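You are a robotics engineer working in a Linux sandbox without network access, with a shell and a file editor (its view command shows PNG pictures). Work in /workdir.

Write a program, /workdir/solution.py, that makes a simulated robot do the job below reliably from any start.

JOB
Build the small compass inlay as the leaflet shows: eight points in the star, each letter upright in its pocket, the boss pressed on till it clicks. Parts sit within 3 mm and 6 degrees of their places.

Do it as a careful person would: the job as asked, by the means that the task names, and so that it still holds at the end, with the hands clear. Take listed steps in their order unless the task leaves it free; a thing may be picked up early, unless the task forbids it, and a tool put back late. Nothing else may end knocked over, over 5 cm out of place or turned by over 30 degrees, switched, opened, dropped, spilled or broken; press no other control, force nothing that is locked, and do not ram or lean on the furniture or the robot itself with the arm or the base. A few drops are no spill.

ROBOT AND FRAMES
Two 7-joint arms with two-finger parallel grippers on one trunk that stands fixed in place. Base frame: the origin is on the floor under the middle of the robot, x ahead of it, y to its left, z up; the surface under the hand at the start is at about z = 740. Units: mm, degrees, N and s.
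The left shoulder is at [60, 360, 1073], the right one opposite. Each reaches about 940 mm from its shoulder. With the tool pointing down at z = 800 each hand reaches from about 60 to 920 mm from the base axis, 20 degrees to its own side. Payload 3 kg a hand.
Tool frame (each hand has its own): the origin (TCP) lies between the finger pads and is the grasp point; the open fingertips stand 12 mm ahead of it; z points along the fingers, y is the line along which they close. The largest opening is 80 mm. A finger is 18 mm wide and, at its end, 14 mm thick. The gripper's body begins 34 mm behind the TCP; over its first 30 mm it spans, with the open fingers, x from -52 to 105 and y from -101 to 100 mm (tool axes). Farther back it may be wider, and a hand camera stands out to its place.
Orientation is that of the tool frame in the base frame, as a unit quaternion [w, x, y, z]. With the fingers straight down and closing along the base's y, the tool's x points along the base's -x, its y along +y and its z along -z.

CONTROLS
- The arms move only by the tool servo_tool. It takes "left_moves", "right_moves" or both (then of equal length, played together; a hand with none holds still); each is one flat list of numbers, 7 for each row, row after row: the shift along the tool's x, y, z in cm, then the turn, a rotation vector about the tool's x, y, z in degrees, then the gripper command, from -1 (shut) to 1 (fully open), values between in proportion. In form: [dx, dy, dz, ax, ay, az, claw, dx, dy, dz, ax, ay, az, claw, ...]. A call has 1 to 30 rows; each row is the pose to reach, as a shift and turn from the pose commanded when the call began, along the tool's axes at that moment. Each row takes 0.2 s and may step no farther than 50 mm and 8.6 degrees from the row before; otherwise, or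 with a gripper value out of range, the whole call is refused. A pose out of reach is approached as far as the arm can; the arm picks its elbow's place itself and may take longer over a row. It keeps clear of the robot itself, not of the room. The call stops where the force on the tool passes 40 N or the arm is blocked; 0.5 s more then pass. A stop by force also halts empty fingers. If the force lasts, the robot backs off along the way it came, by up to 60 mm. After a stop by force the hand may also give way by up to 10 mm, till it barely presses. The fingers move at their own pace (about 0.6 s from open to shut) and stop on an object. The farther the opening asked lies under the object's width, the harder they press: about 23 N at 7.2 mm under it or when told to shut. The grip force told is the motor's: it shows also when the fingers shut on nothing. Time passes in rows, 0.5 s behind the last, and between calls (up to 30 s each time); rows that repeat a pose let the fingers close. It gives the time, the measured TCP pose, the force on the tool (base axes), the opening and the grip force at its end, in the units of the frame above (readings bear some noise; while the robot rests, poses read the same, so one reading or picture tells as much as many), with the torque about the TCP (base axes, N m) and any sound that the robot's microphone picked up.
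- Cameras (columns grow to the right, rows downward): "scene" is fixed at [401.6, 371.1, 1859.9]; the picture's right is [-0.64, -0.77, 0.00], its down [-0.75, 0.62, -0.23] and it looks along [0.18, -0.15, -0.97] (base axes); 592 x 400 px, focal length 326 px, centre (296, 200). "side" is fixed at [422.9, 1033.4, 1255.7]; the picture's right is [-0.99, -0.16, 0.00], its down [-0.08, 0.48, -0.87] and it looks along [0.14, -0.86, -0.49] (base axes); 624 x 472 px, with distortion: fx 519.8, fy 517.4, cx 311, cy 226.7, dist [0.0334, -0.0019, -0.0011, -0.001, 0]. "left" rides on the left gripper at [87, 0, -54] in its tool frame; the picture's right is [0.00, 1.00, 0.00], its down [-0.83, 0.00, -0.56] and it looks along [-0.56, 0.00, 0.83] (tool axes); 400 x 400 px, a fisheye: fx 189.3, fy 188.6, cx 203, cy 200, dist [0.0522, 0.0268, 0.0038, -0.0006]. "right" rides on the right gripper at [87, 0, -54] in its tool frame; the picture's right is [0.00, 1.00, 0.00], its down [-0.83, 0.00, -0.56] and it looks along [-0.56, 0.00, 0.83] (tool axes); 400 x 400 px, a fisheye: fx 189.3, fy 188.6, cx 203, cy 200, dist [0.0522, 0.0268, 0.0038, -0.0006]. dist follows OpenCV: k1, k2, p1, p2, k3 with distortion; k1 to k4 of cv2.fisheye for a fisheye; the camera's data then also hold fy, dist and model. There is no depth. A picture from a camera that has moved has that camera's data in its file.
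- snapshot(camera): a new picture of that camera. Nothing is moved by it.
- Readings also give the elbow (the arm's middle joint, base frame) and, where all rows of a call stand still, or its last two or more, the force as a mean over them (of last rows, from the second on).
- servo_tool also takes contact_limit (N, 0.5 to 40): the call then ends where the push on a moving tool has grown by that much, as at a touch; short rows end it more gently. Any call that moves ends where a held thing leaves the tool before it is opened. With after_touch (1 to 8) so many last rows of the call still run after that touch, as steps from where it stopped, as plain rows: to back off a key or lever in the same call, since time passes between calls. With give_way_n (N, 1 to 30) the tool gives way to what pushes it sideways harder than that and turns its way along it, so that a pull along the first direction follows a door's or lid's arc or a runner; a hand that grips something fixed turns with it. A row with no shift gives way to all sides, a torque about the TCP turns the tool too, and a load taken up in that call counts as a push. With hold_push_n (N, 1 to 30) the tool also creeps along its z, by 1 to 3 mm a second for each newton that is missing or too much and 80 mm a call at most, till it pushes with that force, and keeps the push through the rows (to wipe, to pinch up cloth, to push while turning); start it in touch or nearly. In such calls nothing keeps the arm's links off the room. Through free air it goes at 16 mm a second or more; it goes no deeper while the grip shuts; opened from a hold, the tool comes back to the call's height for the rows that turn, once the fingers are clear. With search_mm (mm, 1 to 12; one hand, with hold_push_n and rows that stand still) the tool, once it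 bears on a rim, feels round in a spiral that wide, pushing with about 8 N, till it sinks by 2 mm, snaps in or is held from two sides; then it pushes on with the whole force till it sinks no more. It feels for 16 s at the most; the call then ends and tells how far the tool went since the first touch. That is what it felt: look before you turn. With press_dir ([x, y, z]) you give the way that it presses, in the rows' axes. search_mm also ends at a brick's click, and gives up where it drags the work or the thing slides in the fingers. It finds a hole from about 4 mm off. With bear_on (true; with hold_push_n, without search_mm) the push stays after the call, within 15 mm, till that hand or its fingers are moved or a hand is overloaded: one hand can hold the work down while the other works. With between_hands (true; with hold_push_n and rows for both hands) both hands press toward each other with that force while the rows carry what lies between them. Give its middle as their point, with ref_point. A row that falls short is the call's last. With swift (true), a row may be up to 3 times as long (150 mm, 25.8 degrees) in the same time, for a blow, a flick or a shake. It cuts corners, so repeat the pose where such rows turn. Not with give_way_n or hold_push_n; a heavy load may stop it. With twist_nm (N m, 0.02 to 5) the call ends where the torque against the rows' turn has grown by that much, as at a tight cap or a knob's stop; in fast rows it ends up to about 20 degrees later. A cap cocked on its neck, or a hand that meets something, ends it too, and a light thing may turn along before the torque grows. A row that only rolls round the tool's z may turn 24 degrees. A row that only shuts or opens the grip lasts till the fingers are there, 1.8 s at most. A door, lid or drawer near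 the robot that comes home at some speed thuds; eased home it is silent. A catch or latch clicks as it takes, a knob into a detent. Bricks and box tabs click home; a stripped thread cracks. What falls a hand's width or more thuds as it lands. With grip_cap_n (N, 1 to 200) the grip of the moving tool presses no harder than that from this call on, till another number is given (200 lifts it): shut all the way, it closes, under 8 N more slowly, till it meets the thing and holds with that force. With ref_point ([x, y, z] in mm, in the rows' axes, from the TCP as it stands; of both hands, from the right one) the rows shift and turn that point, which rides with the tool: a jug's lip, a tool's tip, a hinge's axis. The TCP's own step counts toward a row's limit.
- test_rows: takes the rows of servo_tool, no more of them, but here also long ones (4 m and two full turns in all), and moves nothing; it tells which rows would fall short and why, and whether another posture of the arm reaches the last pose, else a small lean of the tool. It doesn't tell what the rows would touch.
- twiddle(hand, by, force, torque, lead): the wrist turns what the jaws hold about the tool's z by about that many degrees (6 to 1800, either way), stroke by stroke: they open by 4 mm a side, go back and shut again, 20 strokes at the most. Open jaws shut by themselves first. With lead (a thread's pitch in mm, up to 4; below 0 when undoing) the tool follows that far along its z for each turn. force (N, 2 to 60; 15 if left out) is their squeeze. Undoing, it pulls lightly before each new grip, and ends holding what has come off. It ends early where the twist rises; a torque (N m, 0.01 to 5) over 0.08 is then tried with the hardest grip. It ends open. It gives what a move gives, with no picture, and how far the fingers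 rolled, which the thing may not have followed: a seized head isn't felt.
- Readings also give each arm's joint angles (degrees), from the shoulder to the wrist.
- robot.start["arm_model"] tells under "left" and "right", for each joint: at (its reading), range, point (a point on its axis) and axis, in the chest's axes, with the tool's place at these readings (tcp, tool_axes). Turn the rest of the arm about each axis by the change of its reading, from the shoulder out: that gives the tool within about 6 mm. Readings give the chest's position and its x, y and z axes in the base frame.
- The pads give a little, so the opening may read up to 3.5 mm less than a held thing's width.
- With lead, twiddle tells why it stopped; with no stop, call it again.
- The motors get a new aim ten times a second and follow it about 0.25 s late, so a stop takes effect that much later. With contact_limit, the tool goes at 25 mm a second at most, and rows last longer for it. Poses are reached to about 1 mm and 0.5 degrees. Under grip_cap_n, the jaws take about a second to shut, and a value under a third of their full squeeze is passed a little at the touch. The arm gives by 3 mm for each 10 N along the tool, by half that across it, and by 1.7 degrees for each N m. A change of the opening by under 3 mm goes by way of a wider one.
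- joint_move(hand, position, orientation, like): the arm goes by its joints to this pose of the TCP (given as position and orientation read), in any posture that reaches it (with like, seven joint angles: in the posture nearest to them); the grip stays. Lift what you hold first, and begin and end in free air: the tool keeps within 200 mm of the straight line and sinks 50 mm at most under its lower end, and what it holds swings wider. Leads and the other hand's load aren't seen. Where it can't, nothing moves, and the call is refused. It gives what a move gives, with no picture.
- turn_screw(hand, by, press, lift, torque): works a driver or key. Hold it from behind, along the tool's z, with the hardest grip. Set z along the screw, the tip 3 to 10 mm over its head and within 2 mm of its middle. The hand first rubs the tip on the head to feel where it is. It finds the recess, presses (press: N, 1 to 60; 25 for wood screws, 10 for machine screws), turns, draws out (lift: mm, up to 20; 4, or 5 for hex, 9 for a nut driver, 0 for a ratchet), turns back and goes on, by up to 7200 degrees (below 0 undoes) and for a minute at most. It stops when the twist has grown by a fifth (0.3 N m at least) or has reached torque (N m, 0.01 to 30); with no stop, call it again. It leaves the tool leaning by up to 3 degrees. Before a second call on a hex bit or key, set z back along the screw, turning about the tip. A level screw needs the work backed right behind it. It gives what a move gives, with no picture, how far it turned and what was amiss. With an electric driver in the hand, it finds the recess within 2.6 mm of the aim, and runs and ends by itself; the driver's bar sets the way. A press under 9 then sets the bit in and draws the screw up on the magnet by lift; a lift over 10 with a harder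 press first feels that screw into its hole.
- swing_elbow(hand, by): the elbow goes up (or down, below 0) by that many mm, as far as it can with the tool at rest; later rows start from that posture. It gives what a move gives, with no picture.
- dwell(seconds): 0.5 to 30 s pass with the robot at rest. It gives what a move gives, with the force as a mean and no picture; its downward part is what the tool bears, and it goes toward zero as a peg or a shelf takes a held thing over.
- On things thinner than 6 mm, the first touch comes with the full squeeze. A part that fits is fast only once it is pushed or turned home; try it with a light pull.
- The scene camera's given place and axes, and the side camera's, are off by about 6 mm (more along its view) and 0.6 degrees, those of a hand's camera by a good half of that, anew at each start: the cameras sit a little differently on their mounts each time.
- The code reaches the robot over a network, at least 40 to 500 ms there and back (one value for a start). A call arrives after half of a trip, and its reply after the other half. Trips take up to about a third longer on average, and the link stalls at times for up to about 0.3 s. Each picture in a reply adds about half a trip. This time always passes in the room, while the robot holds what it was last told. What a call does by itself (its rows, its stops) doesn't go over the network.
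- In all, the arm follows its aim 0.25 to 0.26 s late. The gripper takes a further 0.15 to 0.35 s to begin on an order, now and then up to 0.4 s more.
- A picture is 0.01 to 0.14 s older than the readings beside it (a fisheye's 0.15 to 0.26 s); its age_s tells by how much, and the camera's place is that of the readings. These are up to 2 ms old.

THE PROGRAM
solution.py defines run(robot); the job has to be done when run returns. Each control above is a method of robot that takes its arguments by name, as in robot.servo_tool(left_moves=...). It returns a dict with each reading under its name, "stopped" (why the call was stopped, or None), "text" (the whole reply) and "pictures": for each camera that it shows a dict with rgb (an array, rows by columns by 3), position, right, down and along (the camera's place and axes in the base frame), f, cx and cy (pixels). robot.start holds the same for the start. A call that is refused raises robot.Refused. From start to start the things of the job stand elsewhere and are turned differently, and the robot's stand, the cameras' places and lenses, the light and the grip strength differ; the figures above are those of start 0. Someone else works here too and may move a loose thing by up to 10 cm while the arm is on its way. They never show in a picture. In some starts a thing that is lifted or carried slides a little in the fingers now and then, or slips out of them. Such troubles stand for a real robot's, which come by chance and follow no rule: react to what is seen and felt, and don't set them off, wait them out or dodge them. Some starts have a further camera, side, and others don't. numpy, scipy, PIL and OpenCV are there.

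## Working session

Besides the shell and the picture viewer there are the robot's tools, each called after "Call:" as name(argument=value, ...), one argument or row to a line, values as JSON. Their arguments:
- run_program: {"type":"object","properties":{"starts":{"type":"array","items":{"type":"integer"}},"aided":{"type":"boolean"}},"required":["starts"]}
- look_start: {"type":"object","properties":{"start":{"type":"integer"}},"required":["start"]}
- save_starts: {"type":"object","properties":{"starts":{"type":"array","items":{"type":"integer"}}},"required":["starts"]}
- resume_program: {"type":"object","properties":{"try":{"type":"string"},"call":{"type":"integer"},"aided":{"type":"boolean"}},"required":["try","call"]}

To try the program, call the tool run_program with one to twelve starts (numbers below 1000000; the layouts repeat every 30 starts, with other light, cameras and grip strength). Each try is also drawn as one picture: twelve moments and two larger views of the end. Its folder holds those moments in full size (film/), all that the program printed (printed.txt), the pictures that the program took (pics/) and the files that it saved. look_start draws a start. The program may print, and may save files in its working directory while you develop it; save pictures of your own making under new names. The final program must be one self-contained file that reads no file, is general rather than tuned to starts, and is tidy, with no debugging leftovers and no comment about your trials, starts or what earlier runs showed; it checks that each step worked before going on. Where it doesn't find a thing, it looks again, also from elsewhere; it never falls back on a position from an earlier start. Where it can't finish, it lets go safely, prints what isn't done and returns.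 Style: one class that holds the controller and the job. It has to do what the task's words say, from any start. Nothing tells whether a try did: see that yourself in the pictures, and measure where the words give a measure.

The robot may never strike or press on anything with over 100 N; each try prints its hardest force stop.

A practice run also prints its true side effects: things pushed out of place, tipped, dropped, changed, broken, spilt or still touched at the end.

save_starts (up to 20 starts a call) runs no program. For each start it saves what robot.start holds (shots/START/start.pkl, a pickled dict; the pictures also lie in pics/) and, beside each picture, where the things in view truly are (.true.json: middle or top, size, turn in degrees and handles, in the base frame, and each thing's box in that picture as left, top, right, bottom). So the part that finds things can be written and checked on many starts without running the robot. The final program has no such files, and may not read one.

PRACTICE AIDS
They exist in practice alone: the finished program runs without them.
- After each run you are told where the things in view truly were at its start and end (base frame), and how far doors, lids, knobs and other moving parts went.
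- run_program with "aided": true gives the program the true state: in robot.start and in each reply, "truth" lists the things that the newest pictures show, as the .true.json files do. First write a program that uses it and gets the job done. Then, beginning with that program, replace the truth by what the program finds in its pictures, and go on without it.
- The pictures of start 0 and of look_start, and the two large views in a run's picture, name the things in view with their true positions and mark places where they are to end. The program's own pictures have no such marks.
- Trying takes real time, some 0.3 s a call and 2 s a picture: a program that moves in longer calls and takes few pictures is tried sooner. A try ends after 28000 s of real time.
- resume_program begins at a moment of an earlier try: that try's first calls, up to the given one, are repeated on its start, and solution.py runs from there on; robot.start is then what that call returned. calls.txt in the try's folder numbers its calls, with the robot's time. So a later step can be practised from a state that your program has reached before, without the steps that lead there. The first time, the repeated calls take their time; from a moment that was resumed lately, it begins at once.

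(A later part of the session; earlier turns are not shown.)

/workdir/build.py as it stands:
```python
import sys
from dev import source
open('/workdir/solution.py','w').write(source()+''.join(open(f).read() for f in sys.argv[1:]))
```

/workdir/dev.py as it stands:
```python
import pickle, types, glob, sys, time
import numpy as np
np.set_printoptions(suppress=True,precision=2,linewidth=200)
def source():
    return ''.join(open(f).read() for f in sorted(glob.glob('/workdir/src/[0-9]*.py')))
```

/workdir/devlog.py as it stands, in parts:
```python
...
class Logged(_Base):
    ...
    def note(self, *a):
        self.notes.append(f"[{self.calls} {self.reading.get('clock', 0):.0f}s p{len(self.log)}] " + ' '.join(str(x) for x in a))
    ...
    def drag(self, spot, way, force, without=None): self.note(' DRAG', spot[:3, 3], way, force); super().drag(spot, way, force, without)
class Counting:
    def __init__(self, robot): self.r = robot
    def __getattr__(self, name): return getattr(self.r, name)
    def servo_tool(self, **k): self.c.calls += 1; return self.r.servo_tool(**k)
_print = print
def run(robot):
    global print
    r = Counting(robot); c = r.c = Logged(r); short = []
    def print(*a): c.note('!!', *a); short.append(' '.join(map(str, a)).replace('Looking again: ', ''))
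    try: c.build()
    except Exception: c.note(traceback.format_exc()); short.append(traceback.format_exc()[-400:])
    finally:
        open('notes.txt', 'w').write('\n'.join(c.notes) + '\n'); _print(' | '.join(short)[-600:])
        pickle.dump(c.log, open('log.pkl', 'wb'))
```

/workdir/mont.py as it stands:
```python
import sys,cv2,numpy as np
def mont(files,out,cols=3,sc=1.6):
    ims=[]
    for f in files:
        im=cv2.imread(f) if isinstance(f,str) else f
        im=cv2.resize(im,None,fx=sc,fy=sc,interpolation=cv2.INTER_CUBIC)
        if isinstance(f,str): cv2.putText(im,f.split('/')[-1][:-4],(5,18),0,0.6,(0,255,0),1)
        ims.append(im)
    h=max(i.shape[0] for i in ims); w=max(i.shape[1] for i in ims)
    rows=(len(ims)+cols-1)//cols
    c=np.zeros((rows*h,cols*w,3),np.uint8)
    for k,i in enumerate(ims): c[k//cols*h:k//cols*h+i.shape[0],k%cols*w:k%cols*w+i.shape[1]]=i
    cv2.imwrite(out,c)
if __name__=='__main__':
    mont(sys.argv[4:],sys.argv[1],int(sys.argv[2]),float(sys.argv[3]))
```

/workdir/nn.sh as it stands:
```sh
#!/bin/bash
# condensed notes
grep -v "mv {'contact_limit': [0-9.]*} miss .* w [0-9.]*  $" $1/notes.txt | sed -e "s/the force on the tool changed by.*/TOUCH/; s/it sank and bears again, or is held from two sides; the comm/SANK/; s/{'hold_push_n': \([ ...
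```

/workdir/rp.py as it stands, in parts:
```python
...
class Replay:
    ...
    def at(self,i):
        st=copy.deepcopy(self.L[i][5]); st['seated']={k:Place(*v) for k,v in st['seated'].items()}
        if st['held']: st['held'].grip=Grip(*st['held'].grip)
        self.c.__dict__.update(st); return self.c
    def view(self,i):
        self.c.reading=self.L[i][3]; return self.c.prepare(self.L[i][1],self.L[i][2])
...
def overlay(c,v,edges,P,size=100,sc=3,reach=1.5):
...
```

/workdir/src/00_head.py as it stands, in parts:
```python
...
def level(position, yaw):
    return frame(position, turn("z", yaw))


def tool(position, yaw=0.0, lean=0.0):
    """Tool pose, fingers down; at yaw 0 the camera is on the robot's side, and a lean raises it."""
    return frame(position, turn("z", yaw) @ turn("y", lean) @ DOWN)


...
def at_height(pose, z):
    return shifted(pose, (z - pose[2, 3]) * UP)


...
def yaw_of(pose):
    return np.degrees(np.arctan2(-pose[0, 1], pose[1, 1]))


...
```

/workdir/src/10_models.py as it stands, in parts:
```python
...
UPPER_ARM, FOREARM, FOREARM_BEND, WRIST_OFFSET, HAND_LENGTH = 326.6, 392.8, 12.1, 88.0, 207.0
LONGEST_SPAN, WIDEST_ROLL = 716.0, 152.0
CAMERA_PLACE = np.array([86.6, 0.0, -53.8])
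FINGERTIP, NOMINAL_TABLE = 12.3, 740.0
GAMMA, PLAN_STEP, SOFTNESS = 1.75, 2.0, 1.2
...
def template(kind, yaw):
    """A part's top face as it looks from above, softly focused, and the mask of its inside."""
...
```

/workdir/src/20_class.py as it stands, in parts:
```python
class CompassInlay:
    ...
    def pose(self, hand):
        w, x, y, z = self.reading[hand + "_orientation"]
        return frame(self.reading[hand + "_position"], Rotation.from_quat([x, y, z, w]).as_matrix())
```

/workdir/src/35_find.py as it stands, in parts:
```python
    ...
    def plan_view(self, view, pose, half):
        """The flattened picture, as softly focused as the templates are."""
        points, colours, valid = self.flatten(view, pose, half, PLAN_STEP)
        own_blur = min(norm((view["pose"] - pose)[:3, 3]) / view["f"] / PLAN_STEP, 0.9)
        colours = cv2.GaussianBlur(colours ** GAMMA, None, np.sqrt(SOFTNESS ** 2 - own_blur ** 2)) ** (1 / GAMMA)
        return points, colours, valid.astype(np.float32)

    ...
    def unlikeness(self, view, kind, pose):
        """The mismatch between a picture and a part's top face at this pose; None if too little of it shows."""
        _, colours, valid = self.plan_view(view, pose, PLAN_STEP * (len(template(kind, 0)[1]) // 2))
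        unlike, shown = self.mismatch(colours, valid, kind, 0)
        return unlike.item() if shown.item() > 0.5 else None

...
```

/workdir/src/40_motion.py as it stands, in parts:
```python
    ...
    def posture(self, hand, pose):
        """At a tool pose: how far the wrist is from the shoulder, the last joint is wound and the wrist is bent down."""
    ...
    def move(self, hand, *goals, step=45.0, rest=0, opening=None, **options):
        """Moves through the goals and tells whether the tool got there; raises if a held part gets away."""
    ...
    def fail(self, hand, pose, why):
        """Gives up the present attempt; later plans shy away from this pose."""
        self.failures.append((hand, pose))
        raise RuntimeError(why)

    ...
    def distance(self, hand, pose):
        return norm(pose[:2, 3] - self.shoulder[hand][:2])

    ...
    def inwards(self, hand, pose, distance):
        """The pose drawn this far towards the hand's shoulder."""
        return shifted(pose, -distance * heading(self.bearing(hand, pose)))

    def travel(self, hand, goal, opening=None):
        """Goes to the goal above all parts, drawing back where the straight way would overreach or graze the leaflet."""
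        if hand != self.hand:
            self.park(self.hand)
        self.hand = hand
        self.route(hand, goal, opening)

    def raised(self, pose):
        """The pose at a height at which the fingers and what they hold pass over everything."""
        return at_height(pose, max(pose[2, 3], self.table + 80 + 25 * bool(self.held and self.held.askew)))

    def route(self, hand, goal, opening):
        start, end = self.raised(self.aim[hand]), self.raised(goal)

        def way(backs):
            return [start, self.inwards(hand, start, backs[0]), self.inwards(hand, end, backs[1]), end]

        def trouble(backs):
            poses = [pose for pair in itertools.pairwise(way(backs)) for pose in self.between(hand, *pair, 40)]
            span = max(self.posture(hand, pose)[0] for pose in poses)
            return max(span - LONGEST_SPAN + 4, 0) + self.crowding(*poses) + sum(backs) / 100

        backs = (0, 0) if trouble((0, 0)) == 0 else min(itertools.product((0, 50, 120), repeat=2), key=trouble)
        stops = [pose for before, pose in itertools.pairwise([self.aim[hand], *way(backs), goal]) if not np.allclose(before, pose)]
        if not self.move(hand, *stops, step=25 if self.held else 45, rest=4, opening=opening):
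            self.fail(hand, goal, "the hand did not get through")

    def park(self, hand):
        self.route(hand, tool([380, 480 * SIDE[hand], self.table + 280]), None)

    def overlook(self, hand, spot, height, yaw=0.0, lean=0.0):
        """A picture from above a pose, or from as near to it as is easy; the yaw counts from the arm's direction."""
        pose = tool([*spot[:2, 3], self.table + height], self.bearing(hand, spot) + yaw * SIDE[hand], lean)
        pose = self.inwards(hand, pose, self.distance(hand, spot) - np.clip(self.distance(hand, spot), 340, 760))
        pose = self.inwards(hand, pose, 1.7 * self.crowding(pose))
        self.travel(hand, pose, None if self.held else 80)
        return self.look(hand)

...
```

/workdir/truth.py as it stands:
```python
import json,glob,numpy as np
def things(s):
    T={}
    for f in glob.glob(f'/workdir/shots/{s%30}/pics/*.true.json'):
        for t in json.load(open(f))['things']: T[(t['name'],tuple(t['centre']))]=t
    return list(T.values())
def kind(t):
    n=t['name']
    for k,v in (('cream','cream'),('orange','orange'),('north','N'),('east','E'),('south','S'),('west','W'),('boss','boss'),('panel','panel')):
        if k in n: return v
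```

Call:
resume_program(
  try="014_start60",
  call=425,
)

```text
start 60: the program ran to its end; ended at 900 s after 4 calls; force stops 0; side effects: inlay boss is still touched; picture: runs/015_start60/film.png
truly, at the start (base frame, mm): routed inlay panel middle [633.0, 165.0, 762.0], turned -86.0 degrees; cream compass point middle [603.0, 594.0, 750.0], turned -77.0 degrees; cream compass point middle [439.0, -194.0, 750.0], turned -179.0 degrees; cream compass point middle [666.0, -64.0, 750.0], turned -66.0 degrees; cream compass point middle [617.0, 411.0, 750.0], turned -147.0 degrees; orange compass point middle [612.0, -333.0, 750.0], turned -23.0 degrees; orange compass point middle [487.0, 471.0, 750.0], turned 154.0 degrees; orange compass point middle [636.0, -163.0, 750.0], turned 82.0 degrees; orange compass point middle [780.0, 377.0, 750.0], turned 89.0 degrees; north letter tile middle [792.0, -149.0, 750.0], turned 168.0 degrees; east letter tile middle [722.0, 451.0, 750.0], turned -42.0 degrees; south letter tile middle [857.0, 478.0, 750.0], turned -137.0 degrees; west letter tile middle [509.0, -89.0, 750.0], turned -150.0 degrees; brass center boss middle [769.0, -89.0, 750.0], turned -167.0 degrees; black clamp knob middle [603.0, 685.0, 751.0], turned 90.0 degrees
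truly, at the end (base frame, mm): routed inlay panel middle [369.0, 449.0, 762.0], turned -110.0 degrees; cream compass point middle [375.0, 505.0, 765.0], turned -20.0 degrees; cream compass point middle [293.0, 474.0, 771.0], turned 69.0 degrees; cream compass point middle [331.0, 394.0, 771.0], turned 162.0 degrees; cream compass point middle [423.0, 410.0, 775.0], turned 24.0 degrees; orange compass point middle [378.0, 404.0, 765.0], turned -155.0 degrees; orange compass point middle [332.0, 506.0, 765.0], turned 25.0 degrees; orange compass point middle [290.0, 426.0, 775.0], turned 115.0 degrees; orange compass point middle [408.0, 477.0, 765.0], turned -65.0 degrees; north letter tile middle [655.0, -113.0, 750.0], turned 0.0 degrees; east letter tile middle [328.0, 309.0, 775.0], turned -165.0 degrees; south letter tile middle [231.0, 500.0, 774.0], turned 58.0 degrees; west letter tile middle [399.0, 575.0, 774.0], turned -106.0 degrees; brass center boss middle [377.0, -480.0, 1017.0], turned 100.0 degrees; sample box left lid wing middle [478.0, -642.0, 741.0], turned to 0.0 degrees (shut 90.0, open 0.0); sample box lid flap middle [603.0, -544.0, 741.0], turned to 0.0 degrees (shut 90.0, open 0.0)
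truly, parts that move: sample box left lid wing turns from 90 (shut) to 0 (open) degrees: 0 at the start, 0 to 0 on the way, 0 at the end; sample box lid flap turns from 90 (shut) to 0 (open) degrees: 0 at the start, 0 to 0 on the way, 0 at the end; sample box lid turns from 90 (shut) to 0 (open) degrees: 0 at the start, 0 to 0 on the way, 0 at the end
start 888.9 [743.8, -51.9, 817.6] [0.0, -0.67, 0.742, -0.008] [163.8, -94.0, -91.5, 67.8, -94.1, 87.3, -32.4] [386.1, -368.7, 1050.0] None 36.7
up 890.7 [742.3, -53.0, 952.8] [0.0, -0.668, 0.744, -0.008] [163.9, -79.5, -91.7, 67.2, -80.6, 92.7, -32.6] [385.1, -364.9, 1127.9] None 36.7
jm 896.3 [380.6, -480.1, 1020.1] [-0.001, 0.0, 1.0, 0.0] [-8.9, -34.2, -11.8, 158.8, -8.2, 55.2, -14.1] [-50.6, -360.6, 1380.5] None 36.7
clock: 896.3
left_position: [381.5, 468.4, 1017.0]
left_orientation: [-0.012, -0.003, 1.0, 0.0]
left_force: [-0.3, 0.0, 0.6]
left_torque: [0.01, -0.03, -0.01]
left_width: 79.8
left_finger_force: 0.1
l
jm 898.2 [620.1, -359.7, 1019.6] [0.001, 0.0, 1.0, -0.002] [1.4, 5.1, -1.4, 120.1, -0.1, 54.8, 0.1] [170.9, -359.2, 1378.5] None 36.7
clock: 898.2
left_position: [381.3, 468.8, 1017.0]
left_orientation: [-0.012, -0.004, 1.0, 0.0]
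left_force: [0.3, -1.3, 0.4]
left_torque: [0.01, -0.03, -0.02]
left_width: 79.8
left_finger_force: 0.1
l
jm 900.1 [379.9, -480.1, 1019.7] [0.001, 0.0, 1.0, 0.0] [-9.1, -34.5, -11.6, 159.1, -8.0, 55.0, -14.2] [-56.7, -359.6, 1379.7] None 36.7
clock: 900.1
left_position: [381.5, 468.3, 1017.0]
left_orientation: [-0.012, -0.003, 1.0, 0.0]
left_force: [-0.6, 0.3, 0.6]
left_torque: [0.0, 0.0, 0.0]
left_width: 79.8
left_finger_force: 0.0
left_j
```

```bash
cd /workdir && python - <<'E'
import re
p='src/40_motion.py'; s=open(p).read()
a=s.index('    def travel(self'); b=s.index('    def raised(self')
s=s[:a]+'''    def travel(self, hand, goal, opening=None):
        """Takes a hand to the goal, with the other one parked; where the arm binds, it starts afresh from its rest."""
        if hand != self.hand:
            self.park(self.hand)
        self.hand = hand
        if not self.route(hand, goal, opening) or self.wound_up(hand):
            self.park(hand)
            if not self.route(hand, goal, opening):
                self.fail(hand, goal, "the hand did not get through")

    def wound_up(self, hand):
        """Whether the shoulder has turned round towards its stop, as it may when the elbow passes over it."""
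        swing, pitch = self.reading[hand + "_joint angles"][:2]
        return abs(swing) > (110 if pitch < 0 else 160)

'''+s[b:]
s=s.replace('''    def route(self, hand, goal, opening):
''','''    def route(self, hand, goal, opening):
        """Goes to the goal above all parts, drawing back where the straight way would overreach or graze the leaflet."""
''')
a=s.index('        if not self.move(hand, *stops'); b=s.index('    def overlook(self')
s=s[:a]+'''        return self.move(hand, *stops, step=25 if self.held else 45, rest=4, opening=opening)

    def park(self, hand):
        """Takes the hand up, back and aside; going there by the joints also brings back the arm's usual posture."""
        now, rest = self.aim[hand], tool([380, 480 * SIDE[hand], self.table + 280])
        back = self.inwards(hand, now, max(self.distance(hand, now) - 560, 0))
        self.move(hand, self.raised(now), at_height(back, rest[2, 3]))
        if self.pose(hand)[2, 3] < rest[2, 3] - 60:
            raise RuntimeError(f"the {hand} hand does not come up")
        try:
            self.reading = self.robot.joint_move(hand=hand, position=rest[:3, 3].tolist(), orientation=[0, 0, 1, 0], like=REST_JOINTS)
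            self.aim[hand] = self.pose(hand)
        except self.robot.Refused:
            self.move(hand, rest)

'''+s[b:]
open(p,'w').write(s)
p='src/10_models.py'; s=open(p).read()
s=s.replace('LONGEST_SPAN, WIDEST_ROLL = 716.0, 152.0\n','LONGEST_SPAN, WIDEST_ROLL = 716.0, 152.0\nREST_JOINTS = [0, -35, 0, 159, 0, 56, 0]\n')
open(p,'w').write(s)
p='devlog.py'; s=open(p).read()
s=s.replace("class Counting:","""    def park(self, hand):
        j = self.reading[hand + '_joint angles']; super().park(hand); r = self.reading
        if abs(j[0]) > 100 or r['stopped'] or abs(r[hand + '_joint angles'][2]) > 25: self.note(' PARK', hand, j, '->', r[hand + '_joint angles'], r['stopped'])
class Counting:""")
s=s.replace("_print = print","""    def joint_move(self, **k):
        self.c.calls += 1
        try: return self.r.joint_move(**k)
        except self.r.Refused as e: self.c.note('REFUSED', e); raise
_print = print""")
s=s.replace("_print(' | '.join(short)[-600:])","_print(' | '.join(short)[-400:])")
open(p,'w').write(s)
E
python build.py devlog.py; grep -n "route(" src/*.py
```

```text
src/40_motion.py:104:        if not self.route(hand, goal, opening) or self.wound_up(hand):
src/40_motion.py:106:            if not self.route(hand, goal, opening):
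src/40_motion.py:118:    def route(self, hand, goal, opening):
```

Call:
run_program(
  starts=[60,69,72,73,74,75],
)

```text
start 60: the program ran to its end; ended at 878 s after 441 calls; force stops 0; side effects: none; picture: runs/016_start60/film.png
truly, at the start (base frame, mm): routed inlay panel middle [633.0, 165.0, 762.0], turned -86.0 degrees; cream compass point middle [603.0, 594.0, 750.0], turned -77.0 degrees; cream compass point middle [439.0, -194.0, 750.0], turned -179.0 degrees; cream compass point middle [666.0, -64.0, 750.0], turned -66.0 degrees; cream compass point middle [617.0, 411.0, 750.0], turned -147.0 degrees; orange compass point middle [612.0, -333.0, 750.0], turned -23.0 degrees; orange compass point middle [487.0, 471.0, 750.0], turned 154.0 degrees; orange compass point middle [636.0, -163.0, 750.0], turned 82.0 degrees; orange compass point middle [780.0, 377.0, 750.0], turned 89.0 degrees; north letter tile middle [792.0, -149.0, 750.0], turned 168.0 degrees; east letter tile middle [722.0, 451.0, 750.0], turned -42.0 degrees; south letter tile middle [857.0, 478.0, 750.0], turned -137.0 degrees; west letter tile middle [509.0, -89.0, 750.0], turned -150.0 degrees; brass center boss middle [769.0, -89.0, 750.0], turned -167.0 degrees; black clamp knob middle [603.0, 685.0, 751.0], turned 90.0 degrees
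truly, at the end (base frame, mm): routed inlay panel middle [630.0, 165.0, 762.0], turned -86.0 degrees; cream compass point middle [612.0, 219.0, 765.0], turned 5.0 degrees; cream compass point middle [560.0, 159.0, 765.0], turned 93.0 degrees; cream compass point middle [620.0, 106.0, 765.0], turned -176.0 degrees; cream compass point middle [674.0, 167.0, 765.0], turned -86.0 degrees; orange compass point middle [659.0, 126.0, 765.0], turned -130.0 degrees; orange compass point middle [572.0, 202.0, 765.0], turned 49.0 degrees; orange compass point middle [578.0, 119.0, 765.0], turned 139.0 degrees; orange compass point middle [654.0, 208.0, 765.0], turned -41.0 degrees; north letter tile middle [746.0, 173.0, 765.0], turned 94.0 degrees; east letter tile middle [625.0, 34.0, 765.0], turned -86.0 degrees; south letter tile middle [486.0, 155.0, 765.0], turned 94.0 degrees; west letter tile middle [607.0, 293.0, 765.0], turned -86.0 degrees; brass center boss middle [616.0, 164.0, 785.0], turned 103.0 degrees; sample box left lid wing middle [478.0, -642.0, 741.0], turned to 0.0 degrees (shut 90.0, open 0.0); sample box lid flap middle [603.0, -544.0, 741.0], turned to 0.0 degrees (shut 90.0, open 0.0)
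truly, parts that move: sample box left lid wing turns from 90 (shut) to 0 (open) degrees: 0 at the start, 0 to 0 on the way, 0 at the end; sample box lid flap turns from 90 (shut) to 0 (open) degrees: 0 at the start, 0 to 0 on the way, 0 at the end; sample box lid turns from 90 (shut) to 0 (open) degrees: 0 at the start, 0 to 0 on the way, 0 at the end
The compass is built.

start 69: the program ran to its end; ended at 799 s after 392 calls; force stops 0; side effects: none; picture: runs/016_start69/film.png
truly, at the start (base frame, mm): routed inlay panel middle [697.0, 35.0, 762.0], turned -90.0 degrees; cream compass point middle [477.0, 256.0, 750.0], turned -171.0 degrees; cream compass point middle [712.0, -235.0, 750.0], turned 171.0 degrees; cream compass point middle [618.0, -204.0, 750.0], turned 91.0 degrees; cream compass point middle [666.0, 337.0, 750.0], turned -85.0 degrees; orange compass point middle [833.0, -334.0, 750.0], turned -124.0 degrees; orange compass point middle [545.0, 410.0, 750.0], turned 77.0 degrees; orange compass point middle [626.0, -459.0, 750.0], turned 133.0 degrees; orange compass point middle [820.0, 239.0, 750.0], turned -82.0 degrees; north letter tile middle [784.0, -199.0, 750.0], turned -155.0 degrees; east letter tile middle [833.0, 310.0, 750.0], turned 1.0 degrees; south letter tile middle [634.0, 455.0, 750.0], turned 51.0 degrees; west letter tile middle [726.0, -337.0, 750.0], turned 3.0 degrees; brass center boss middle [573.0, -297.0, 750.0], turned 157.0 degrees; black clamp knob middle [603.0, 585.0, 751.0], turned 90.0 degrees
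truly, at the end (base frame, mm): routed inlay panel middle [696.0, 35.0, 762.0], turned -90.0 degrees; cream compass point middle [626.0, 34.0, 765.0], turned 90.0 degrees; cream compass point middle [740.0, 35.0, 765.0], turned -90.0 degrees; cream compass point middle [683.0, -22.0, 765.0], turned -180.0 degrees; cream compass point middle [683.0, 91.0, 765.0], turned 0.0 degrees; orange compass point middle [724.0, -6.0, 765.0], turned -135.0 degrees; orange compass point middle [642.0, 74.0, 765.0], turned 45.0 degrees; orange compass point middle [642.0, -6.0, 765.0], turned 135.0 degrees; orange compass point middle [724.0, 75.0, 765.0], turned -45.0 degrees; north letter tile middle [812.0, 35.0, 765.0], turned 91.0 degrees; east letter tile middle [683.0, -95.0, 765.0], turned -89.0 degrees; south letter tile middle [553.0, 35.0, 765.0], turned -90.0 degrees; west letter tile middle [682.0, 165.0, 765.0], turned -90.0 degrees; brass center boss middle [682.0, 35.0, 785.0], turned 67.0 degrees; black clamp knob middle [603.0, 585.0, 751.0], turned 90.0 degrees; sample box lid flap middle [603.0, -644.0, 741.0], turned to 0.0 degrees (shut 90.0, open 0.0)
truly, parts that move: sample box lid flap turns from 90 (shut) to 0 (open) degrees: 0 at the start, 0 to 0 on the way, 0 at the end; sample box left lid wing turns from 90 (shut) to 0 (open) degrees: 0 at the start, 0 to 0 on the way, 0 at the end; sample box lid turns from 90 (shut) to 0 (open) degrees: 0 at the start, 0 to 0 on the way, 0 at the end
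The compass is built.

start 72: the program ran to its end; ended at 3239 s after 1478 calls; force stops 1, the hardest at 40 N; side effects: none; picture: runs/016_start72/film.png
truly, at the start (base frame, mm): routed inlay panel middle [698.0, -6.0, 762.0], turned -90.0 degrees; cream compass point middle [605.0, 211.0, 750.0], turned -82.0 degrees; cream compass point middle [748.0, -467.0, 750.0], turned 7.0 degrees; cream compass point middle [619.0, -231.0, 750.0], turned -124.0 degrees; cream compass point middle [825.0, 271.0, 750.0], turned -21.0 degrees; orange compass point middle [820.0, -214.0, 750.0], turned -101.0 degrees; orange compass point middle [496.0, 344.0, 750.0], turned 9.0 degrees; orange compass point middle [511.0, -490.0, 750.0], turned 159.0 degrees; orange compass point middle [831.0, 398.0, 750.0], turned -67.0 degrees; north letter tile middle [716.0, -232.0, 750.0], turned -56.0 degrees; east letter tile middle [697.0, 383.0, 750.0], turned -27.0 degrees; south letter tile middle [448.0, 124.0, 750.0], turned -12.0 degrees; west letter tile middle [889.0, -337.0, 750.0], turned -18.0 degrees; brass center boss middle [587.0, -438.0, 750.0], turned -15.0 degrees
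truly, at the end (base frame, mm): 
truly, parts that move: sample box lid flap turns from 90 (shut) to 0 (open) degrees: 0 at the start, 0 to 0 on the way, 0 at the end; sample box left lid wing turns from 90 (shut) to 0 (open) degrees: 0 at the start, 0 to 0 on the way, 0 at the end; sample box right lid wing turns from 90 (shut) to 0 (open) degrees: 0 at the start, 0 to 0 on the way, 0 at the end; sample box lid turns from 90 (shut) to 0 (open) degrees: 0 at the start, 0 to 0 on the way, 0 at the end
where it was seen. | the W part is not where it was seen. | the S part is not where it was seen. | no E part is to be seen. | no E part is to be seen. | no E part is to be seen. | the fingers missed the E part. | a finger met something beside the E part. | a finger met something beside the E part. | the E part left the fingers. | the S part is not where it was seen. | Not in place: letter E, boss.

start 73: the program ran to its end; ended at 922 s after 452 calls; force stops 0; side effects: none; picture: runs/016_start73/film.png
truly, at the start (base frame, mm): routed inlay panel middle [702.0, 139.0, 762.0], turned -90.0 degrees; cream compass point middle [417.0, 401.0, 750.0], turned 172.0 degrees; cream compass point middle [792.0, -380.0, 750.0], turned -56.0 degrees; cream compass point middle [620.0, -120.0, 750.0], turned 59.0 degrees; cream compass point middle [816.0, 533.0, 750.0], turned -71.0 degrees; orange compass point middle [738.0, -92.0, 750.0], turned -65.0 degrees; orange compass point middle [606.0, 427.0, 750.0], turned 11.0 degrees; orange compass point middle [645.0, -340.0, 750.0], turned 116.0 degrees; orange compass point middle [710.0, 373.0, 750.0], turned 102.0 degrees; north letter tile middle [851.0, -191.0, 750.0], turned 179.0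 degrees; east letter tile middle [496.0, 435.0, 750.0], turned -150.0 degrees; south letter tile middle [706.0, 476.0, 750.0], turned -78.0 degrees; west letter tile middle [545.0, -355.0, 750.0], turned -11.0 degrees; brass center boss middle [762.0, -173.0, 750.0], turned -81.0 degrees; sample box lid flap middle [603.0, -544.0, 741.0], turned to 0.0 degrees (shut 90.0, open 0.0)
truly, at the end (base frame, mm): routed inlay panel middle [701.0, 139.0, 762.0], turned -90.0 degrees; cream compass point middle [630.0, 140.0, 765.0], turned 90.0 degrees; cream compass point middle [743.0, 137.0, 765.0], turned -90.0 degrees; cream compass point middle [685.0, 82.0, 765.0], turned -180.0 degrees; cream compass point middle [687.0, 197.0, 765.0], turned -1.0 degrees; orange compass point middle [645.0, 98.0, 765.0], turned 135.0 degrees; orange compass point middle [646.0, 180.0, 765.0], turned 45.0 degrees; orange compass point middle [726.0, 97.0, 765.0], turned -135.0 degrees; orange compass point middle [728.0, 179.0, 765.0], turned -46.0 degrees; north letter tile middle [817.0, 137.0, 765.0], turned -90.0 degrees; east letter tile middle [686.0, 8.0, 765.0], turned -90.0 degrees; south letter tile middle [556.0, 139.0, 765.0], turned -90.0 degrees; west letter tile middle [687.0, 268.0, 765.0], turned -90.0 degrees; brass center boss middle [687.0, 139.0, 785.0], turned -171.0 degrees; sample box left lid wing middle [478.0, -642.0, 741.0], turned to 0.0 degrees (shut 90.0, open 0.0); sample box lid flap middle [603.0, -544.0, 741.0], turned to 0.0 degrees (shut 90.0, open 0.0)
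truly, parts that move: sample box lid flap turns from 90 (shut) to 0 (open) degrees: 0 at the start, 0 to 0 on the way, 0 at the end; sample box left lid wing turns from 90 (shut) to 0 (open) degrees: 0 at the start, 0 to 0 on the way, 0 at the end; sample box right lid wing turns from 90 (shut) to 0 (open) degrees: 0 at the start, 0 to 0 on the way, 0 at the end; sample box lid turns from 90 (shut) to 0 (open) degrees: 0 at the start, 0 to 0 on the way, 0 at the end
the W part is not where it was seen. | The compass is built.

start 74: the program ran to its end; ended at 926 s after 441 calls; force stops 0; side effects: none; picture: runs/016_start74/film.png
truly, at the start (base frame, mm): routed inlay panel middle [697.0, 85.0, 762.0], turned -90.0 degrees; cream compass point middle [633.0, 427.0, 750.0], turned 23.0 degrees; cream compass point middle [652.0, -194.0, 750.0], turned 62.0 degrees; cream compass point middle [758.0, -207.0, 750.0], turned -155.0 degrees; cream compass point middle [437.0, 274.0, 750.0], turned -176.0 degrees; orange compass point middle [429.0, -150.0, 750.0], turned -126.0 degrees; orange compass point middle [392.0, 466.0, 750.0], turned 83.0 degrees; orange compass point middle [760.0, -364.0, 750.0], turned 127.0 degrees; orange compass point middle [828.0, 362.0, 750.0], turned -125.0 degrees; north letter tile middle [554.0, -393.0, 750.0], turned -77.0 degrees; east letter tile middle [641.0, 321.0, 750.0], turned 154.0 degrees; south letter tile middle [858.0, 444.0, 750.0], turned -3.0 degrees; west letter tile middle [783.0, -116.0, 750.0], turned -91.0 degrees; brass center boss middle [892.0, -206.0, 750.0], turned -7.0 degrees; sample box lid flap middle [603.0, -594.0, 741.0], turned to 0.0 degrees (shut 90.0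, open 0.0)
truly, at the end (base frame, mm): routed inlay panel middle [697.0, 85.0, 762.0], turned -90.0 degrees; cream compass point middle [683.0, 142.0, 765.0], turned 0.0 degrees; cream compass point middle [683.0, 28.0, 765.0], turned -179.0 degrees; cream compass point middle [740.0, 85.0, 765.0], turned -90.0 degrees; cream compass point middle [626.0, 85.0, 765.0], turned 90.0 degrees; orange compass point middle [642.0, 44.0, 765.0], turned 135.0 degrees; orange compass point middle [641.0, 126.0, 765.0], turned 45.0 degrees; orange compass point middle [724.0, 45.0, 765.0], turned -135.0 degrees; orange compass point middle [723.0, 125.0, 765.0], turned -45.0 degrees; north letter tile middle [812.0, 85.0, 765.0], turned -90.0 degrees; east letter tile middle [683.0, -45.0, 765.0], turned -90.0 degrees; south letter tile middle [552.0, 85.0, 765.0], turned -90.0 degrees; west letter tile middle [682.0, 215.0, 765.0], turned -90.0 degrees; brass center boss middle [683.0, 85.0, 785.0], turned -10.0 degrees; sample box left lid wing middle [477.0, -692.0, 741.0], turned to 0.0 degrees (shut 90.0, open 0.0); sample box lid flap middle [603.0, -594.0, 741.0], turned to 0.0 degrees (shut 90.0, open 0.0)
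truly, parts that move: sample box lid flap turns from 90 (shut) to 0 (open) degrees: 0 at the start, 0 to 0 on the way, 0 at the end; sample box left lid wing turns from 90 (shut) to 0 (open) degrees: 0 at the start, 0 to 0 on the way, 0 at the end; sample box right lid wing turns from 90 (shut) to 0 (open) degrees: 0 at the start, 0 to 0 on the way, 0 at the end; sample box lid turns from 90 (shut) to 0 (open) degrees: 0 at the start, 0 to 0 on the way, 0 at the end
The compass is built.

start 75: the program ran to its end; ended at 955 s after 449 calls; force stops 0; side effects: none; picture: runs/016_start75/film.png
truly, at the start (base frame, mm): routed inlay panel middle [681.0, 144.0, 762.0], turned -94.0 degrees; cream compass point middle [668.0, 597.0, 750.0], turned -25.0 degrees; cream compass point middle [516.0, -230.0, 750.0], turned 82.0 degrees; cream compass point middle [725.0, -173.0, 750.0], turned -18.0 degrees; cream compass point middle [713.0, 407.0, 750.0], turned 175.0 degrees; orange compass point middle [586.0, -331.0, 750.0], turned -81.0 degrees; orange compass point middle [412.0, 544.0, 750.0], turned 77.0 degrees; orange compass point middle [461.0, -113.0, 750.0], turned 151.0 degrees; orange compass point middle [827.0, 460.0, 750.0], turned -22.0 degrees; north letter tile middle [756.0, -365.0, 750.0], turned 148.0 degrees; east letter tile middle [492.0, 379.0, 750.0], turned 71.0 degrees; south letter tile middle [630.0, 497.0, 750.0], turned -84.0 degrees; west letter tile middle [698.0, -71.0, 750.0], turned 55.0 degrees; brass center boss middle [896.0, -198.0, 750.0], turned 67.0 degrees; black clamp knob middle [603.0, 685.0, 751.0], turned 90.0 degrees; white stain well middle [683.0, 690.0, 758.0], turned -90.0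 degrees
truly, at the end (base frame, mm): routed inlay panel middle [680.0, 143.0, 762.0], turned -94.0 degrees; cream compass point middle [610.0, 149.0, 765.0], turned 85.0 degrees; cream compass point middle [661.0, 86.0, 765.0], turned 176.0 degrees; cream compass point middle [722.0, 141.0, 765.0], turned -94.0 degrees; cream compass point middle [671.0, 202.0, 765.0], turned -4.0 degrees; orange compass point middle [704.0, 101.0, 765.0], turned -140.0 degrees; orange compass point middle [627.0, 189.0, 765.0], turned 41.0 degrees; orange compass point middle [623.0, 107.0, 765.0], turned 130.0 degrees; orange compass point middle [709.0, 182.0, 765.0], turned -50.0 degrees; north letter tile middle [795.0, 135.0, 765.0], turned 86.0 degrees; east letter tile middle [656.0, 14.0, 765.0], turned -94.0 degrees; south letter tile middle [536.0, 154.0, 765.0], turned -94.0 degrees; west letter tile middle [676.0, 274.0, 765.0], turned -94.0 degrees; brass center boss middle [666.0, 144.0, 785.0], turned 63.0 degrees; sample box left lid wing middle [478.0, -642.0, 741.0], turned to 0.0 degrees (shut 90.0, open 0.0); sample box lid flap middle [603.0, -544.0, 741.0], turned to 0.0 degrees (shut 90.0, open 0.0)
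truly, parts that move: sample box lid flap turns from 90 (shut) to 0 (open) degrees: 0 at the start, 0 to 0 on the way, 0 at the end; sample box left lid wing turns from 90 (shut) to 0 (open) degrees: 0 at the start, 0 to 0 on the way, 0 at the end; sample box lid turns from 90 (shut) to 0 (open) degrees: 0 at the start, 0 to 0 on the way, 0 at the end; sample box right lid wing turns from 90 (shut) to 0 (open) degrees: 0 at the start, 0 to 0 on the way, 0 at the end
the cream part left the fingers. | the orange part left the fingers. | the N part left the fingers. | The compass is built.
```

```bash
cd /workdir && ./nn.sh runs/016_start72 | grep -vE "meas .* $|stock lacking|   panel True" | sed -n '/PICK [NESW]/,$p' | head -90 | cut -c1-140; grep -hE "PARK|REFUSED" runs/016*/notes.txt | cut -c1-200 | head
```

```text
[296 613s p79] PICK S [448.4 124.3 760.1] ('left', 90, 0) 12.0
[306 629s p81] got [ 0.4 0.1 -0.3] [ 0.1 0.1 -0.8] s0.87 31.2
[306 629s p81] INSERT letter S
[307 633s p81] mv {} miss [-27.2 31. -0.4] w 0.0 the held thing left the tool; the commanded pose is now the 
[307 633s p81] !! Looking again: the S part left the fingers.
[317 652s p85] PICK E [696.7 382.9 760.1] ('left', 0, -10) 12.0
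[327 674s p87] got [-0. -0.4 0.5] [ 0. 0.1 -0.5] s0.90 30.9
[327 674s p87] INSERT letter E
[329 680s p88] held [0.3 0. 2.1] [-0. -0.2 0. ] s0.93
[332 686s p88] mv lim3.0 miss [-0.2 0.1 6. ] w 30.9 TOUCH
[333 692s p88] mv search8 miss [ 0.1 0.6 -8.7] w 30.9 SANK 
[342 709s p91] panel True [0. 1.1] -0.5 s0.98
[342 709s p91] PICK N [ 716.8 -231.4 760.1] ('right', 270, 20) 12.0
[352 726s p93] got [ 0. 1.3 -0.1] [ 0. -0.2 0. ] s1.00 31.3
[352 726s p93] INSERT letter N
[354 732s p94] held [-0.1 0. -0. ] [-0.1 -0. 0.2] s0.86
[359 740s p94] mv lim3.0 miss [ 0.2 -0.1 5.6] w 31.3 TOUCH
[360 742s p94] mv search8 miss [-1.2 -0.5 -6.1] w 31.3 the force on the tool passed its limit at 40 N (the readings 
[361 742s p95] panel False [-0. -0.] 0.0 s0.71
[363 744s p96] held [ 0. -0. 0.] [ 0.1 0. -0.2] s0.90
[366 750s p96] mv lim3.0 miss [ 0.1 -0.9 5.3] w 31.3 TOUCH
[367 757s p96] mv search8 miss [-1.3 -0.1 -5.6] w 31.3 SANK 
[368 757s p97] panel False [ 0. -0.] -0.0 s0.71
[370 760s p98] held [0. 0. 0.] [-0. -0. 0.1] s0.89
[373 766s p98] mv lim3.0 miss [ 0.5 -0.4 5.5] w 31.3 TOUCH
[374 768s p98] mv search8 miss [-0.7 0.1 -6. ] w 31.3 SANK 
[375 768s p99] panel False [0. 0.] -0.0 s0.70
[377 770s p100] held [-0. -0. -0.] [-0. -0. 0.1] s0.86
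[382 778s p100] mv lim3.0 miss [-0.3 0.7 5.2] w 31.3 TOUCH
[389 793s p103] PICK W [ 888.6 -338. 760.1] ('right', 180, 20) 12.0
[399 810s p105] got [-0. 0. -0.5] [ 0.1 -0. -0.4] s1.00 31.2
[399 810s p105] SET DOWN [ 554.1 -184.9 760.1]
[401 824s p105] mv lim3.0 miss [0.3 0.2 5.8] w 31.2 TOUCH
[403 828s p105] PICK W [ 554.1 -184.9 760.1] ('left', 0, 0) 12.0
[408 840s p106] !! Looking again: the W part is not where it was seen.
[412 848s p107] stock W(554,-184 0.24) lacking ['S']
[418 863s p110] stock S(683,-136 z775 t7 0.54) lacking []
[418 863s p110] PICK S [ 682.6 -135.8 774.6] ('right', 0, 0) 7.0
[430 892s p111] got [-0.1 -0.1 0.2] [ 0.8 0.6 -0.1] s0.72 31.0
[430 892s p111] SET DOWN [ 505.1 -136.1 760.1]
[433 906s p111] mv lim3.0 miss [ 0.5 -0.1 5.9] w 31.0 TOUCH
[435 910s p111] PICK S [ 505.1 -136.1 760.1] ('left', 270, 0) 12.0
[447 931s p113] got [-0.3 -0.2 -0.5] [ 0.1 0.1 -0.1] s0.63 31.4
[447 931s p113] INSERT letter S
[448 936s p113] mv {} miss [-0.5 -0.4 0.8] w 0.0 the held thing left the tool; the commanded pose is now the 
[448 936s p113] !! Looking again: the S part left the fingers.
[458 958s p117] meas letter E NONE
[464 975s p119] meas letter E NONE
[468 983s p121] meas letter E NONE
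[468 983s p121] stock E(550,-18 z784 t2 0.20) lacking ['S']
[468 983s p121] PICK E [549.5 -18. 784.5] ('left', 270, 0) 12.0
[478 1015s p122] got [-0. -0.7 0.2] [-0.2 -0.6 -0.2] s0.92 30.9
[478 1015s p122] SET DOWN [463.2 -6.4 760.1]
[481 1028s p122] mv lim3.0 miss [ 0.1 -1.4 25.3] w 30.9 TOUCH
[483 1032s p122] PICK W [ 554.4 -184.4 760.1] ('left', 0, 0) 12.0
[485 1036s p123] !! Looking again: the W part is not where it was seen.
[489 1045s p124] panel True [-0.6 -0.9] 0.4 s0.98
[489 1045s p124] stock W(554,-184 0.22) lacking ['S']
[495 1060s p127] PICK W [ 554.4 -184.4 760.1] ('left', 0, 0) 12.0
[497 1069s p128] !! Looking again: the W part is not where it was seen.
[501 1078s p129] stock W(554,-184 0.21) lacking ['S']
[507 1093s p132] PICK W [ 554.4 -184.1 760.1] ('left', 0, 0) 12.0
[516 1118s p134] got [-0.4 -0.4 -0.4] [-0.2 0.2 -0.7] s0.95 30.9
[516 1118s p134] INSERT letter W
[518 1123s p135] held [1.7 0.1 1.6] [-0. 0.9 0. ] s0.97
[523 1131s p135] mv lim3.0 miss [0.7 0.1 8.5] w 30.9 TOUCH
[524 1136s p135] mv search8 miss [ -0.5 2.1 -10.2] w 30.9 SANK 
[583 1234s p162] stock S(538,714 z796 t12 0.62) lacking ['E']
[583 1234s p162] PICK S [538.3 713.9 795.7] ('left', 0, 0) 12.0
[585 1267s p163] !! Looking again: the S part is not where it was seen.
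[589 1272s p164] panel False [ 0. -0.] 0.0 s0.00
[649 1397s p192] !! Looking again: no E part is to be seen.
[653 1433s p193] panel False [0. 0.] -0.0 s0.00
[713 1548s p221] !! Looking again: no E part is to be seen.
[717 1584s p222] panel False [0. 0.] -0.0 s0.00
[777 1698s p250] !! Looking again: no E part is to be seen.
[781 1734s p251] panel False [0. 0.] 0.0 s0.00
[841 1849s p279] stock E(464,-26 z765 t39 0.26) lacking ['S']
[841 1849s p279] PICK E [464.3 -25.9 765.5] ('left', 0, 0) 12.0
[846 1891s p280] mv lim4.0 miss [ 0.2 -0.9 7.9] w 45.0 TOUCH
[847 1893s p280] !! Looking again: the fingers missed the E part.
[851 1900s p281] stock E(464,-19 0.40) lacking ['S']
[857 1915s p284] PICK E [463.8 -19. 760.1] ('right', 180, 0) 12.0
[867 1939s p285] mv lim4.0 miss [ 0.6 0.2 12. ] w 45.2 TOUCH
[867 1939s p285] !! Looking again: a finger met something beside the E part.
[871 1949s p286] panel True [1.1 0.2] -0.4 s0.88
[871 1949s p286] stock E(464,-20 0.14) lacking ['S']
[877 1963s p289] panel True [-1.1 -0.4] -0.0 s1.00
[877 1963s p289] meas north point [ 1.1 -2.2 0.5] [0. 0. 0.7] 0.07 AMISS
[877 1963s p289] DRAG [733.3 -7.7 775.6] [ 2.2 1. -0. ] 6
```

```bash
cd /workdir && cat ov.py | head -20; python ov.py 016_start72 81 82 83 84 105 109
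```

```text
from dev import *
exec(source())
from mont import mont
L=pickle.load(open(sys.argv[1]+'/log.pkl','rb'))
ims=[]
for i in map(int,sys.argv[2:]):
    im=L[i][2]['rgb'][20:340,20:380,::-1].copy(); cv2.putText(im,f'{i} {L[i][0]}',(3,12),0,.45,(0,255,0),1); ims.append(im)
if ims: mont(ims,'v/a.png',4 if len(ims)>6 else 3,1.0)Traceback (most recent call last):
  File "/workdir/ov.py", line 4, in <module>
    L=pickle.load(open(sys.argv[1]+'/log.pkl','rb'))
                  ~~~~^^^^^^^^^^^^^^^^^^^^^^^^^^^^^
FileNotFoundError: [Errno 2] No such file or directory: '016_start72/log.pkl'
```

View /workdir/v/a.png

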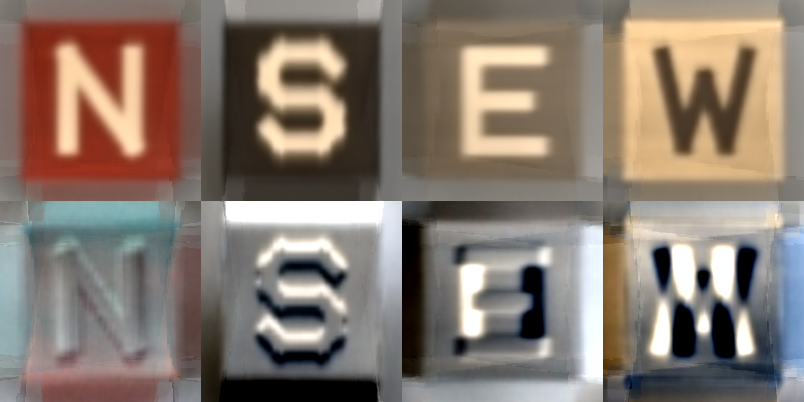

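```bash
cd /workdir && python ov.py runs/016_start72 81 82 83 84 105 109
```

```text
(no output)
```

View /workdir/v/a.png

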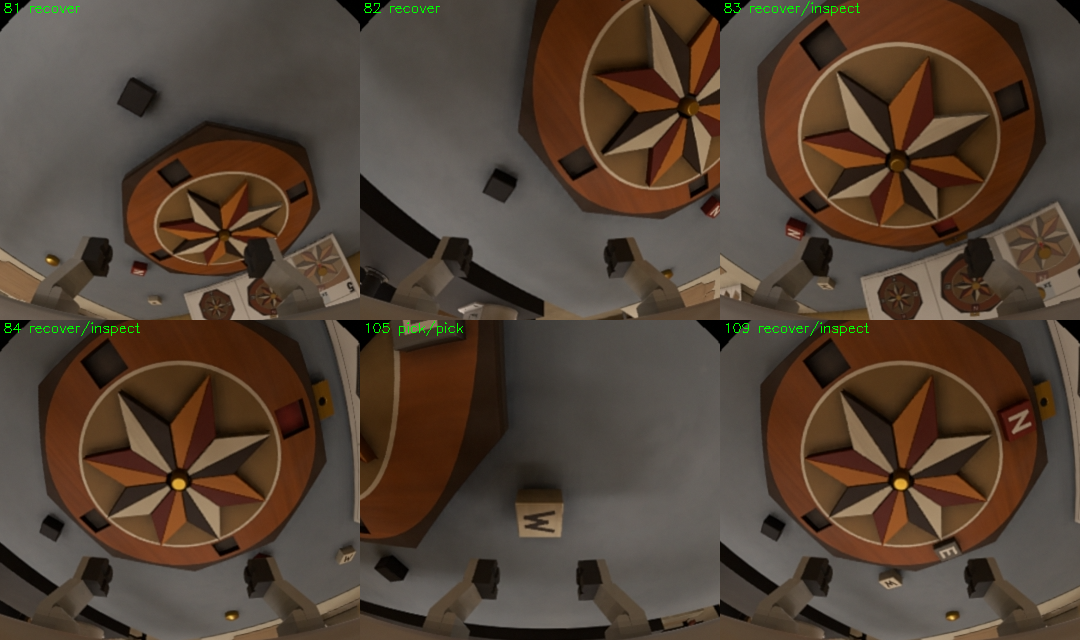

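```bash
cd /workdir && cat > t29.py <<'E'
from rp import *
R=Replay('016_start72')
for i in (105,122,127,132):
    c=R.at(i); v=R.view(i); P=level([554.3,-184.4,760.1],0)
    prev=[p for p in R.L[i-1][5]['loose'] if p.kind=='W']
    P=prev[0].pose if prev else None
    if P is None: 
        P=max((c.fit([v],EDGES['W'],level([554.3,-184.4,760.1],y),FLAT,COARSE) for y in range(0,360,15)),key=lambda f:f[1])[0]
    for re in (COARSE[1:],FINE):
        p,s=c.fit([v],EDGES['W'],P,FLAT,re); print(i,P[:3,3],round(yaw_of(P),1),'->',p[:3,3],round(yaw_of(p),1),round(s,2),c.unlikeness(v,'W',p))
import os
for run in sorted(os.listdir('runs')):
    if run[:3]<'013' or run[:3]=='015': continue
    print(run,[l.split('] ')[0][1:].split()[-1]+l.strip()[-6:] for l in open(f'runs/{run}/notes.txt') if 'panel False' in l][:6],[l.strip()[-60:] for l in open(f'runs/{run}/notes.txt') if 'not where' in l][:1])
E
python t29.py
```

```text
105 [ 555.36 -184.57  760.1 ] -179.6 -> [ 555.36 -184.57  760.1 ] -179.6 0.94 0.8672446608543396
105 [ 555.36 -184.57  760.1 ] -179.6 -> [ 555.36 -184.57  760.1 ] -179.6 0.94 0.8673607707023621
122 [ 554.41 -184.41  760.1 ] -179.6 -> [ 555.28 -184.63  760.1 ] -179.8 0.88 0.7986751794815063
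122 [ 554.41 -184.41  760.1 ] -179.6 -> [ 555.28 -184.63  760.1 ] -179.8 0.88 0.7986323833465576
127 [ 554.4  -184.43  760.1 ] -179.4 -> [ 555.4  -184.63  760.1 ] -179.6 0.78 0.8904194235801697
127 [ 554.4  -184.43  760.1 ] -179.4 -> [ 555.4  -184.63  760.1 ] -179.6 0.78 0.8903550505638123
132 [ 554.43 -184.15  760.1 ] -179.3 -> [ 555.15 -184.6   760.1 ] 179.9 0.98 0.8257983922958374
132 [ 554.43 -184.15  760.1 ] -179.3 -> [ 555.15 -184.6   760.1 ] 179.9 0.98 0.8252382874488831
013_start10 ['p99 s0.57'] [' !! Looking again: the orange part is not where it was seen.']
013_start11 [] []
013_start16 [] []
013_start19 [] []
014_start51 ['p85 s0.69', 'p87 s0.67'] [' p94] !! Looking again: the W part is not where it was seen.']
014_start52 [] []
014_start54 ['p21 s0.50'] []
014_start56 ['p88 s0.69', 'p90 s0.70'] ['] !! Looking again: the cream part is not where it was seen.']
014_start60 ['p25 s0.71'] ['] !! Looking again: the cream part is not where it was seen.']
014_start62 [] []
014_start66 ['p27 s0.51'] []
014_start68 [] []
016_start60 [] []
016_start69 [] []
016_start72 ['p95 s0.71', 'p97 s0.71', 'p99 s0.70', 'p164 s0.00', 'p193 s0.00', 'p222 s0.00'] ['] !! Looking again: the cream part is not where it was seen.']
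016_start73 [] [' p84] !! Looking again: the W part is not where it was seen.']
016_start74 [] []
016_start75 [] []
```

```bash
cd /workdir && cat > t30.py <<'E'
from rp import *
R=Replay('016_start72')
ims=[]
for i in (105,106):
    c=R.at(i); v=R.view(i); P=level([555.3,-184.6,760.1],-179.6)
    _,col,val=c.plan_view(v,P,PLAN_STEP*(len(template('W',0)[1])//2)); pat,ins=template('W',0)
    m=ins>0; print(col[m].mean(0),pat[m].mean(0),col[m].std(0),pat[m].std(0),((col[...,0]<1.08*col[...,2])&(col[...,1]>.55))[m].mean(),val[m].mean(),c.unlikeness(v,'W',P), v['pose'][:3,3])
    ims+=[col*ins[...,None],pat*ins[...,None]]
cv2.imwrite('v/a.png',cv2.resize(np.clip(np.hstack(ims)[...,::-1]*90,0,255).astype(np.uint8),None,fx=7,fy=7,interpolation=0))
E
python t30.py
```

```text
[1.08 0.92 0.73] [1.61 1.44 1.2 ] [0.21 0.2  0.18] [0.29 0.27 0.23] 0.0 1.0 0.8627095818519592 [ 643.2  -188.14  860.69]
[1.2  1.03 0.83] [1.61 1.44 1.2 ] [0.21 0.19 0.16] [0.29 0.27 0.23] 0.0 1.0 0.21080762147903442 [ 495.98 -116.09  962.6 ]
```

View /workdir/v/a.png

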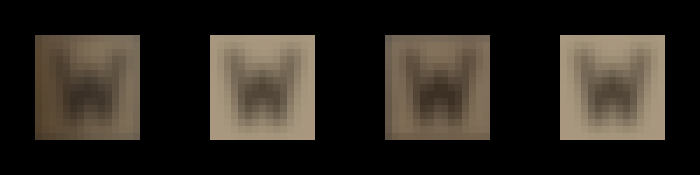

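```bash
cd /workdir && cat > t30.py <<'E'
from rp import *
R=Replay('016_start72')
ims=[]
for i in (105,132):
    c=R.at(i); v=R.view(i); P=level([555.3,-184.6,760.1],-179.6)
    ims.append(overlay(c,v,EDGES['W'],P,80,5))
cv2.imwrite('v/a.png',np.hstack(ims))
E
python t30.py
```

```text
(no output)
```

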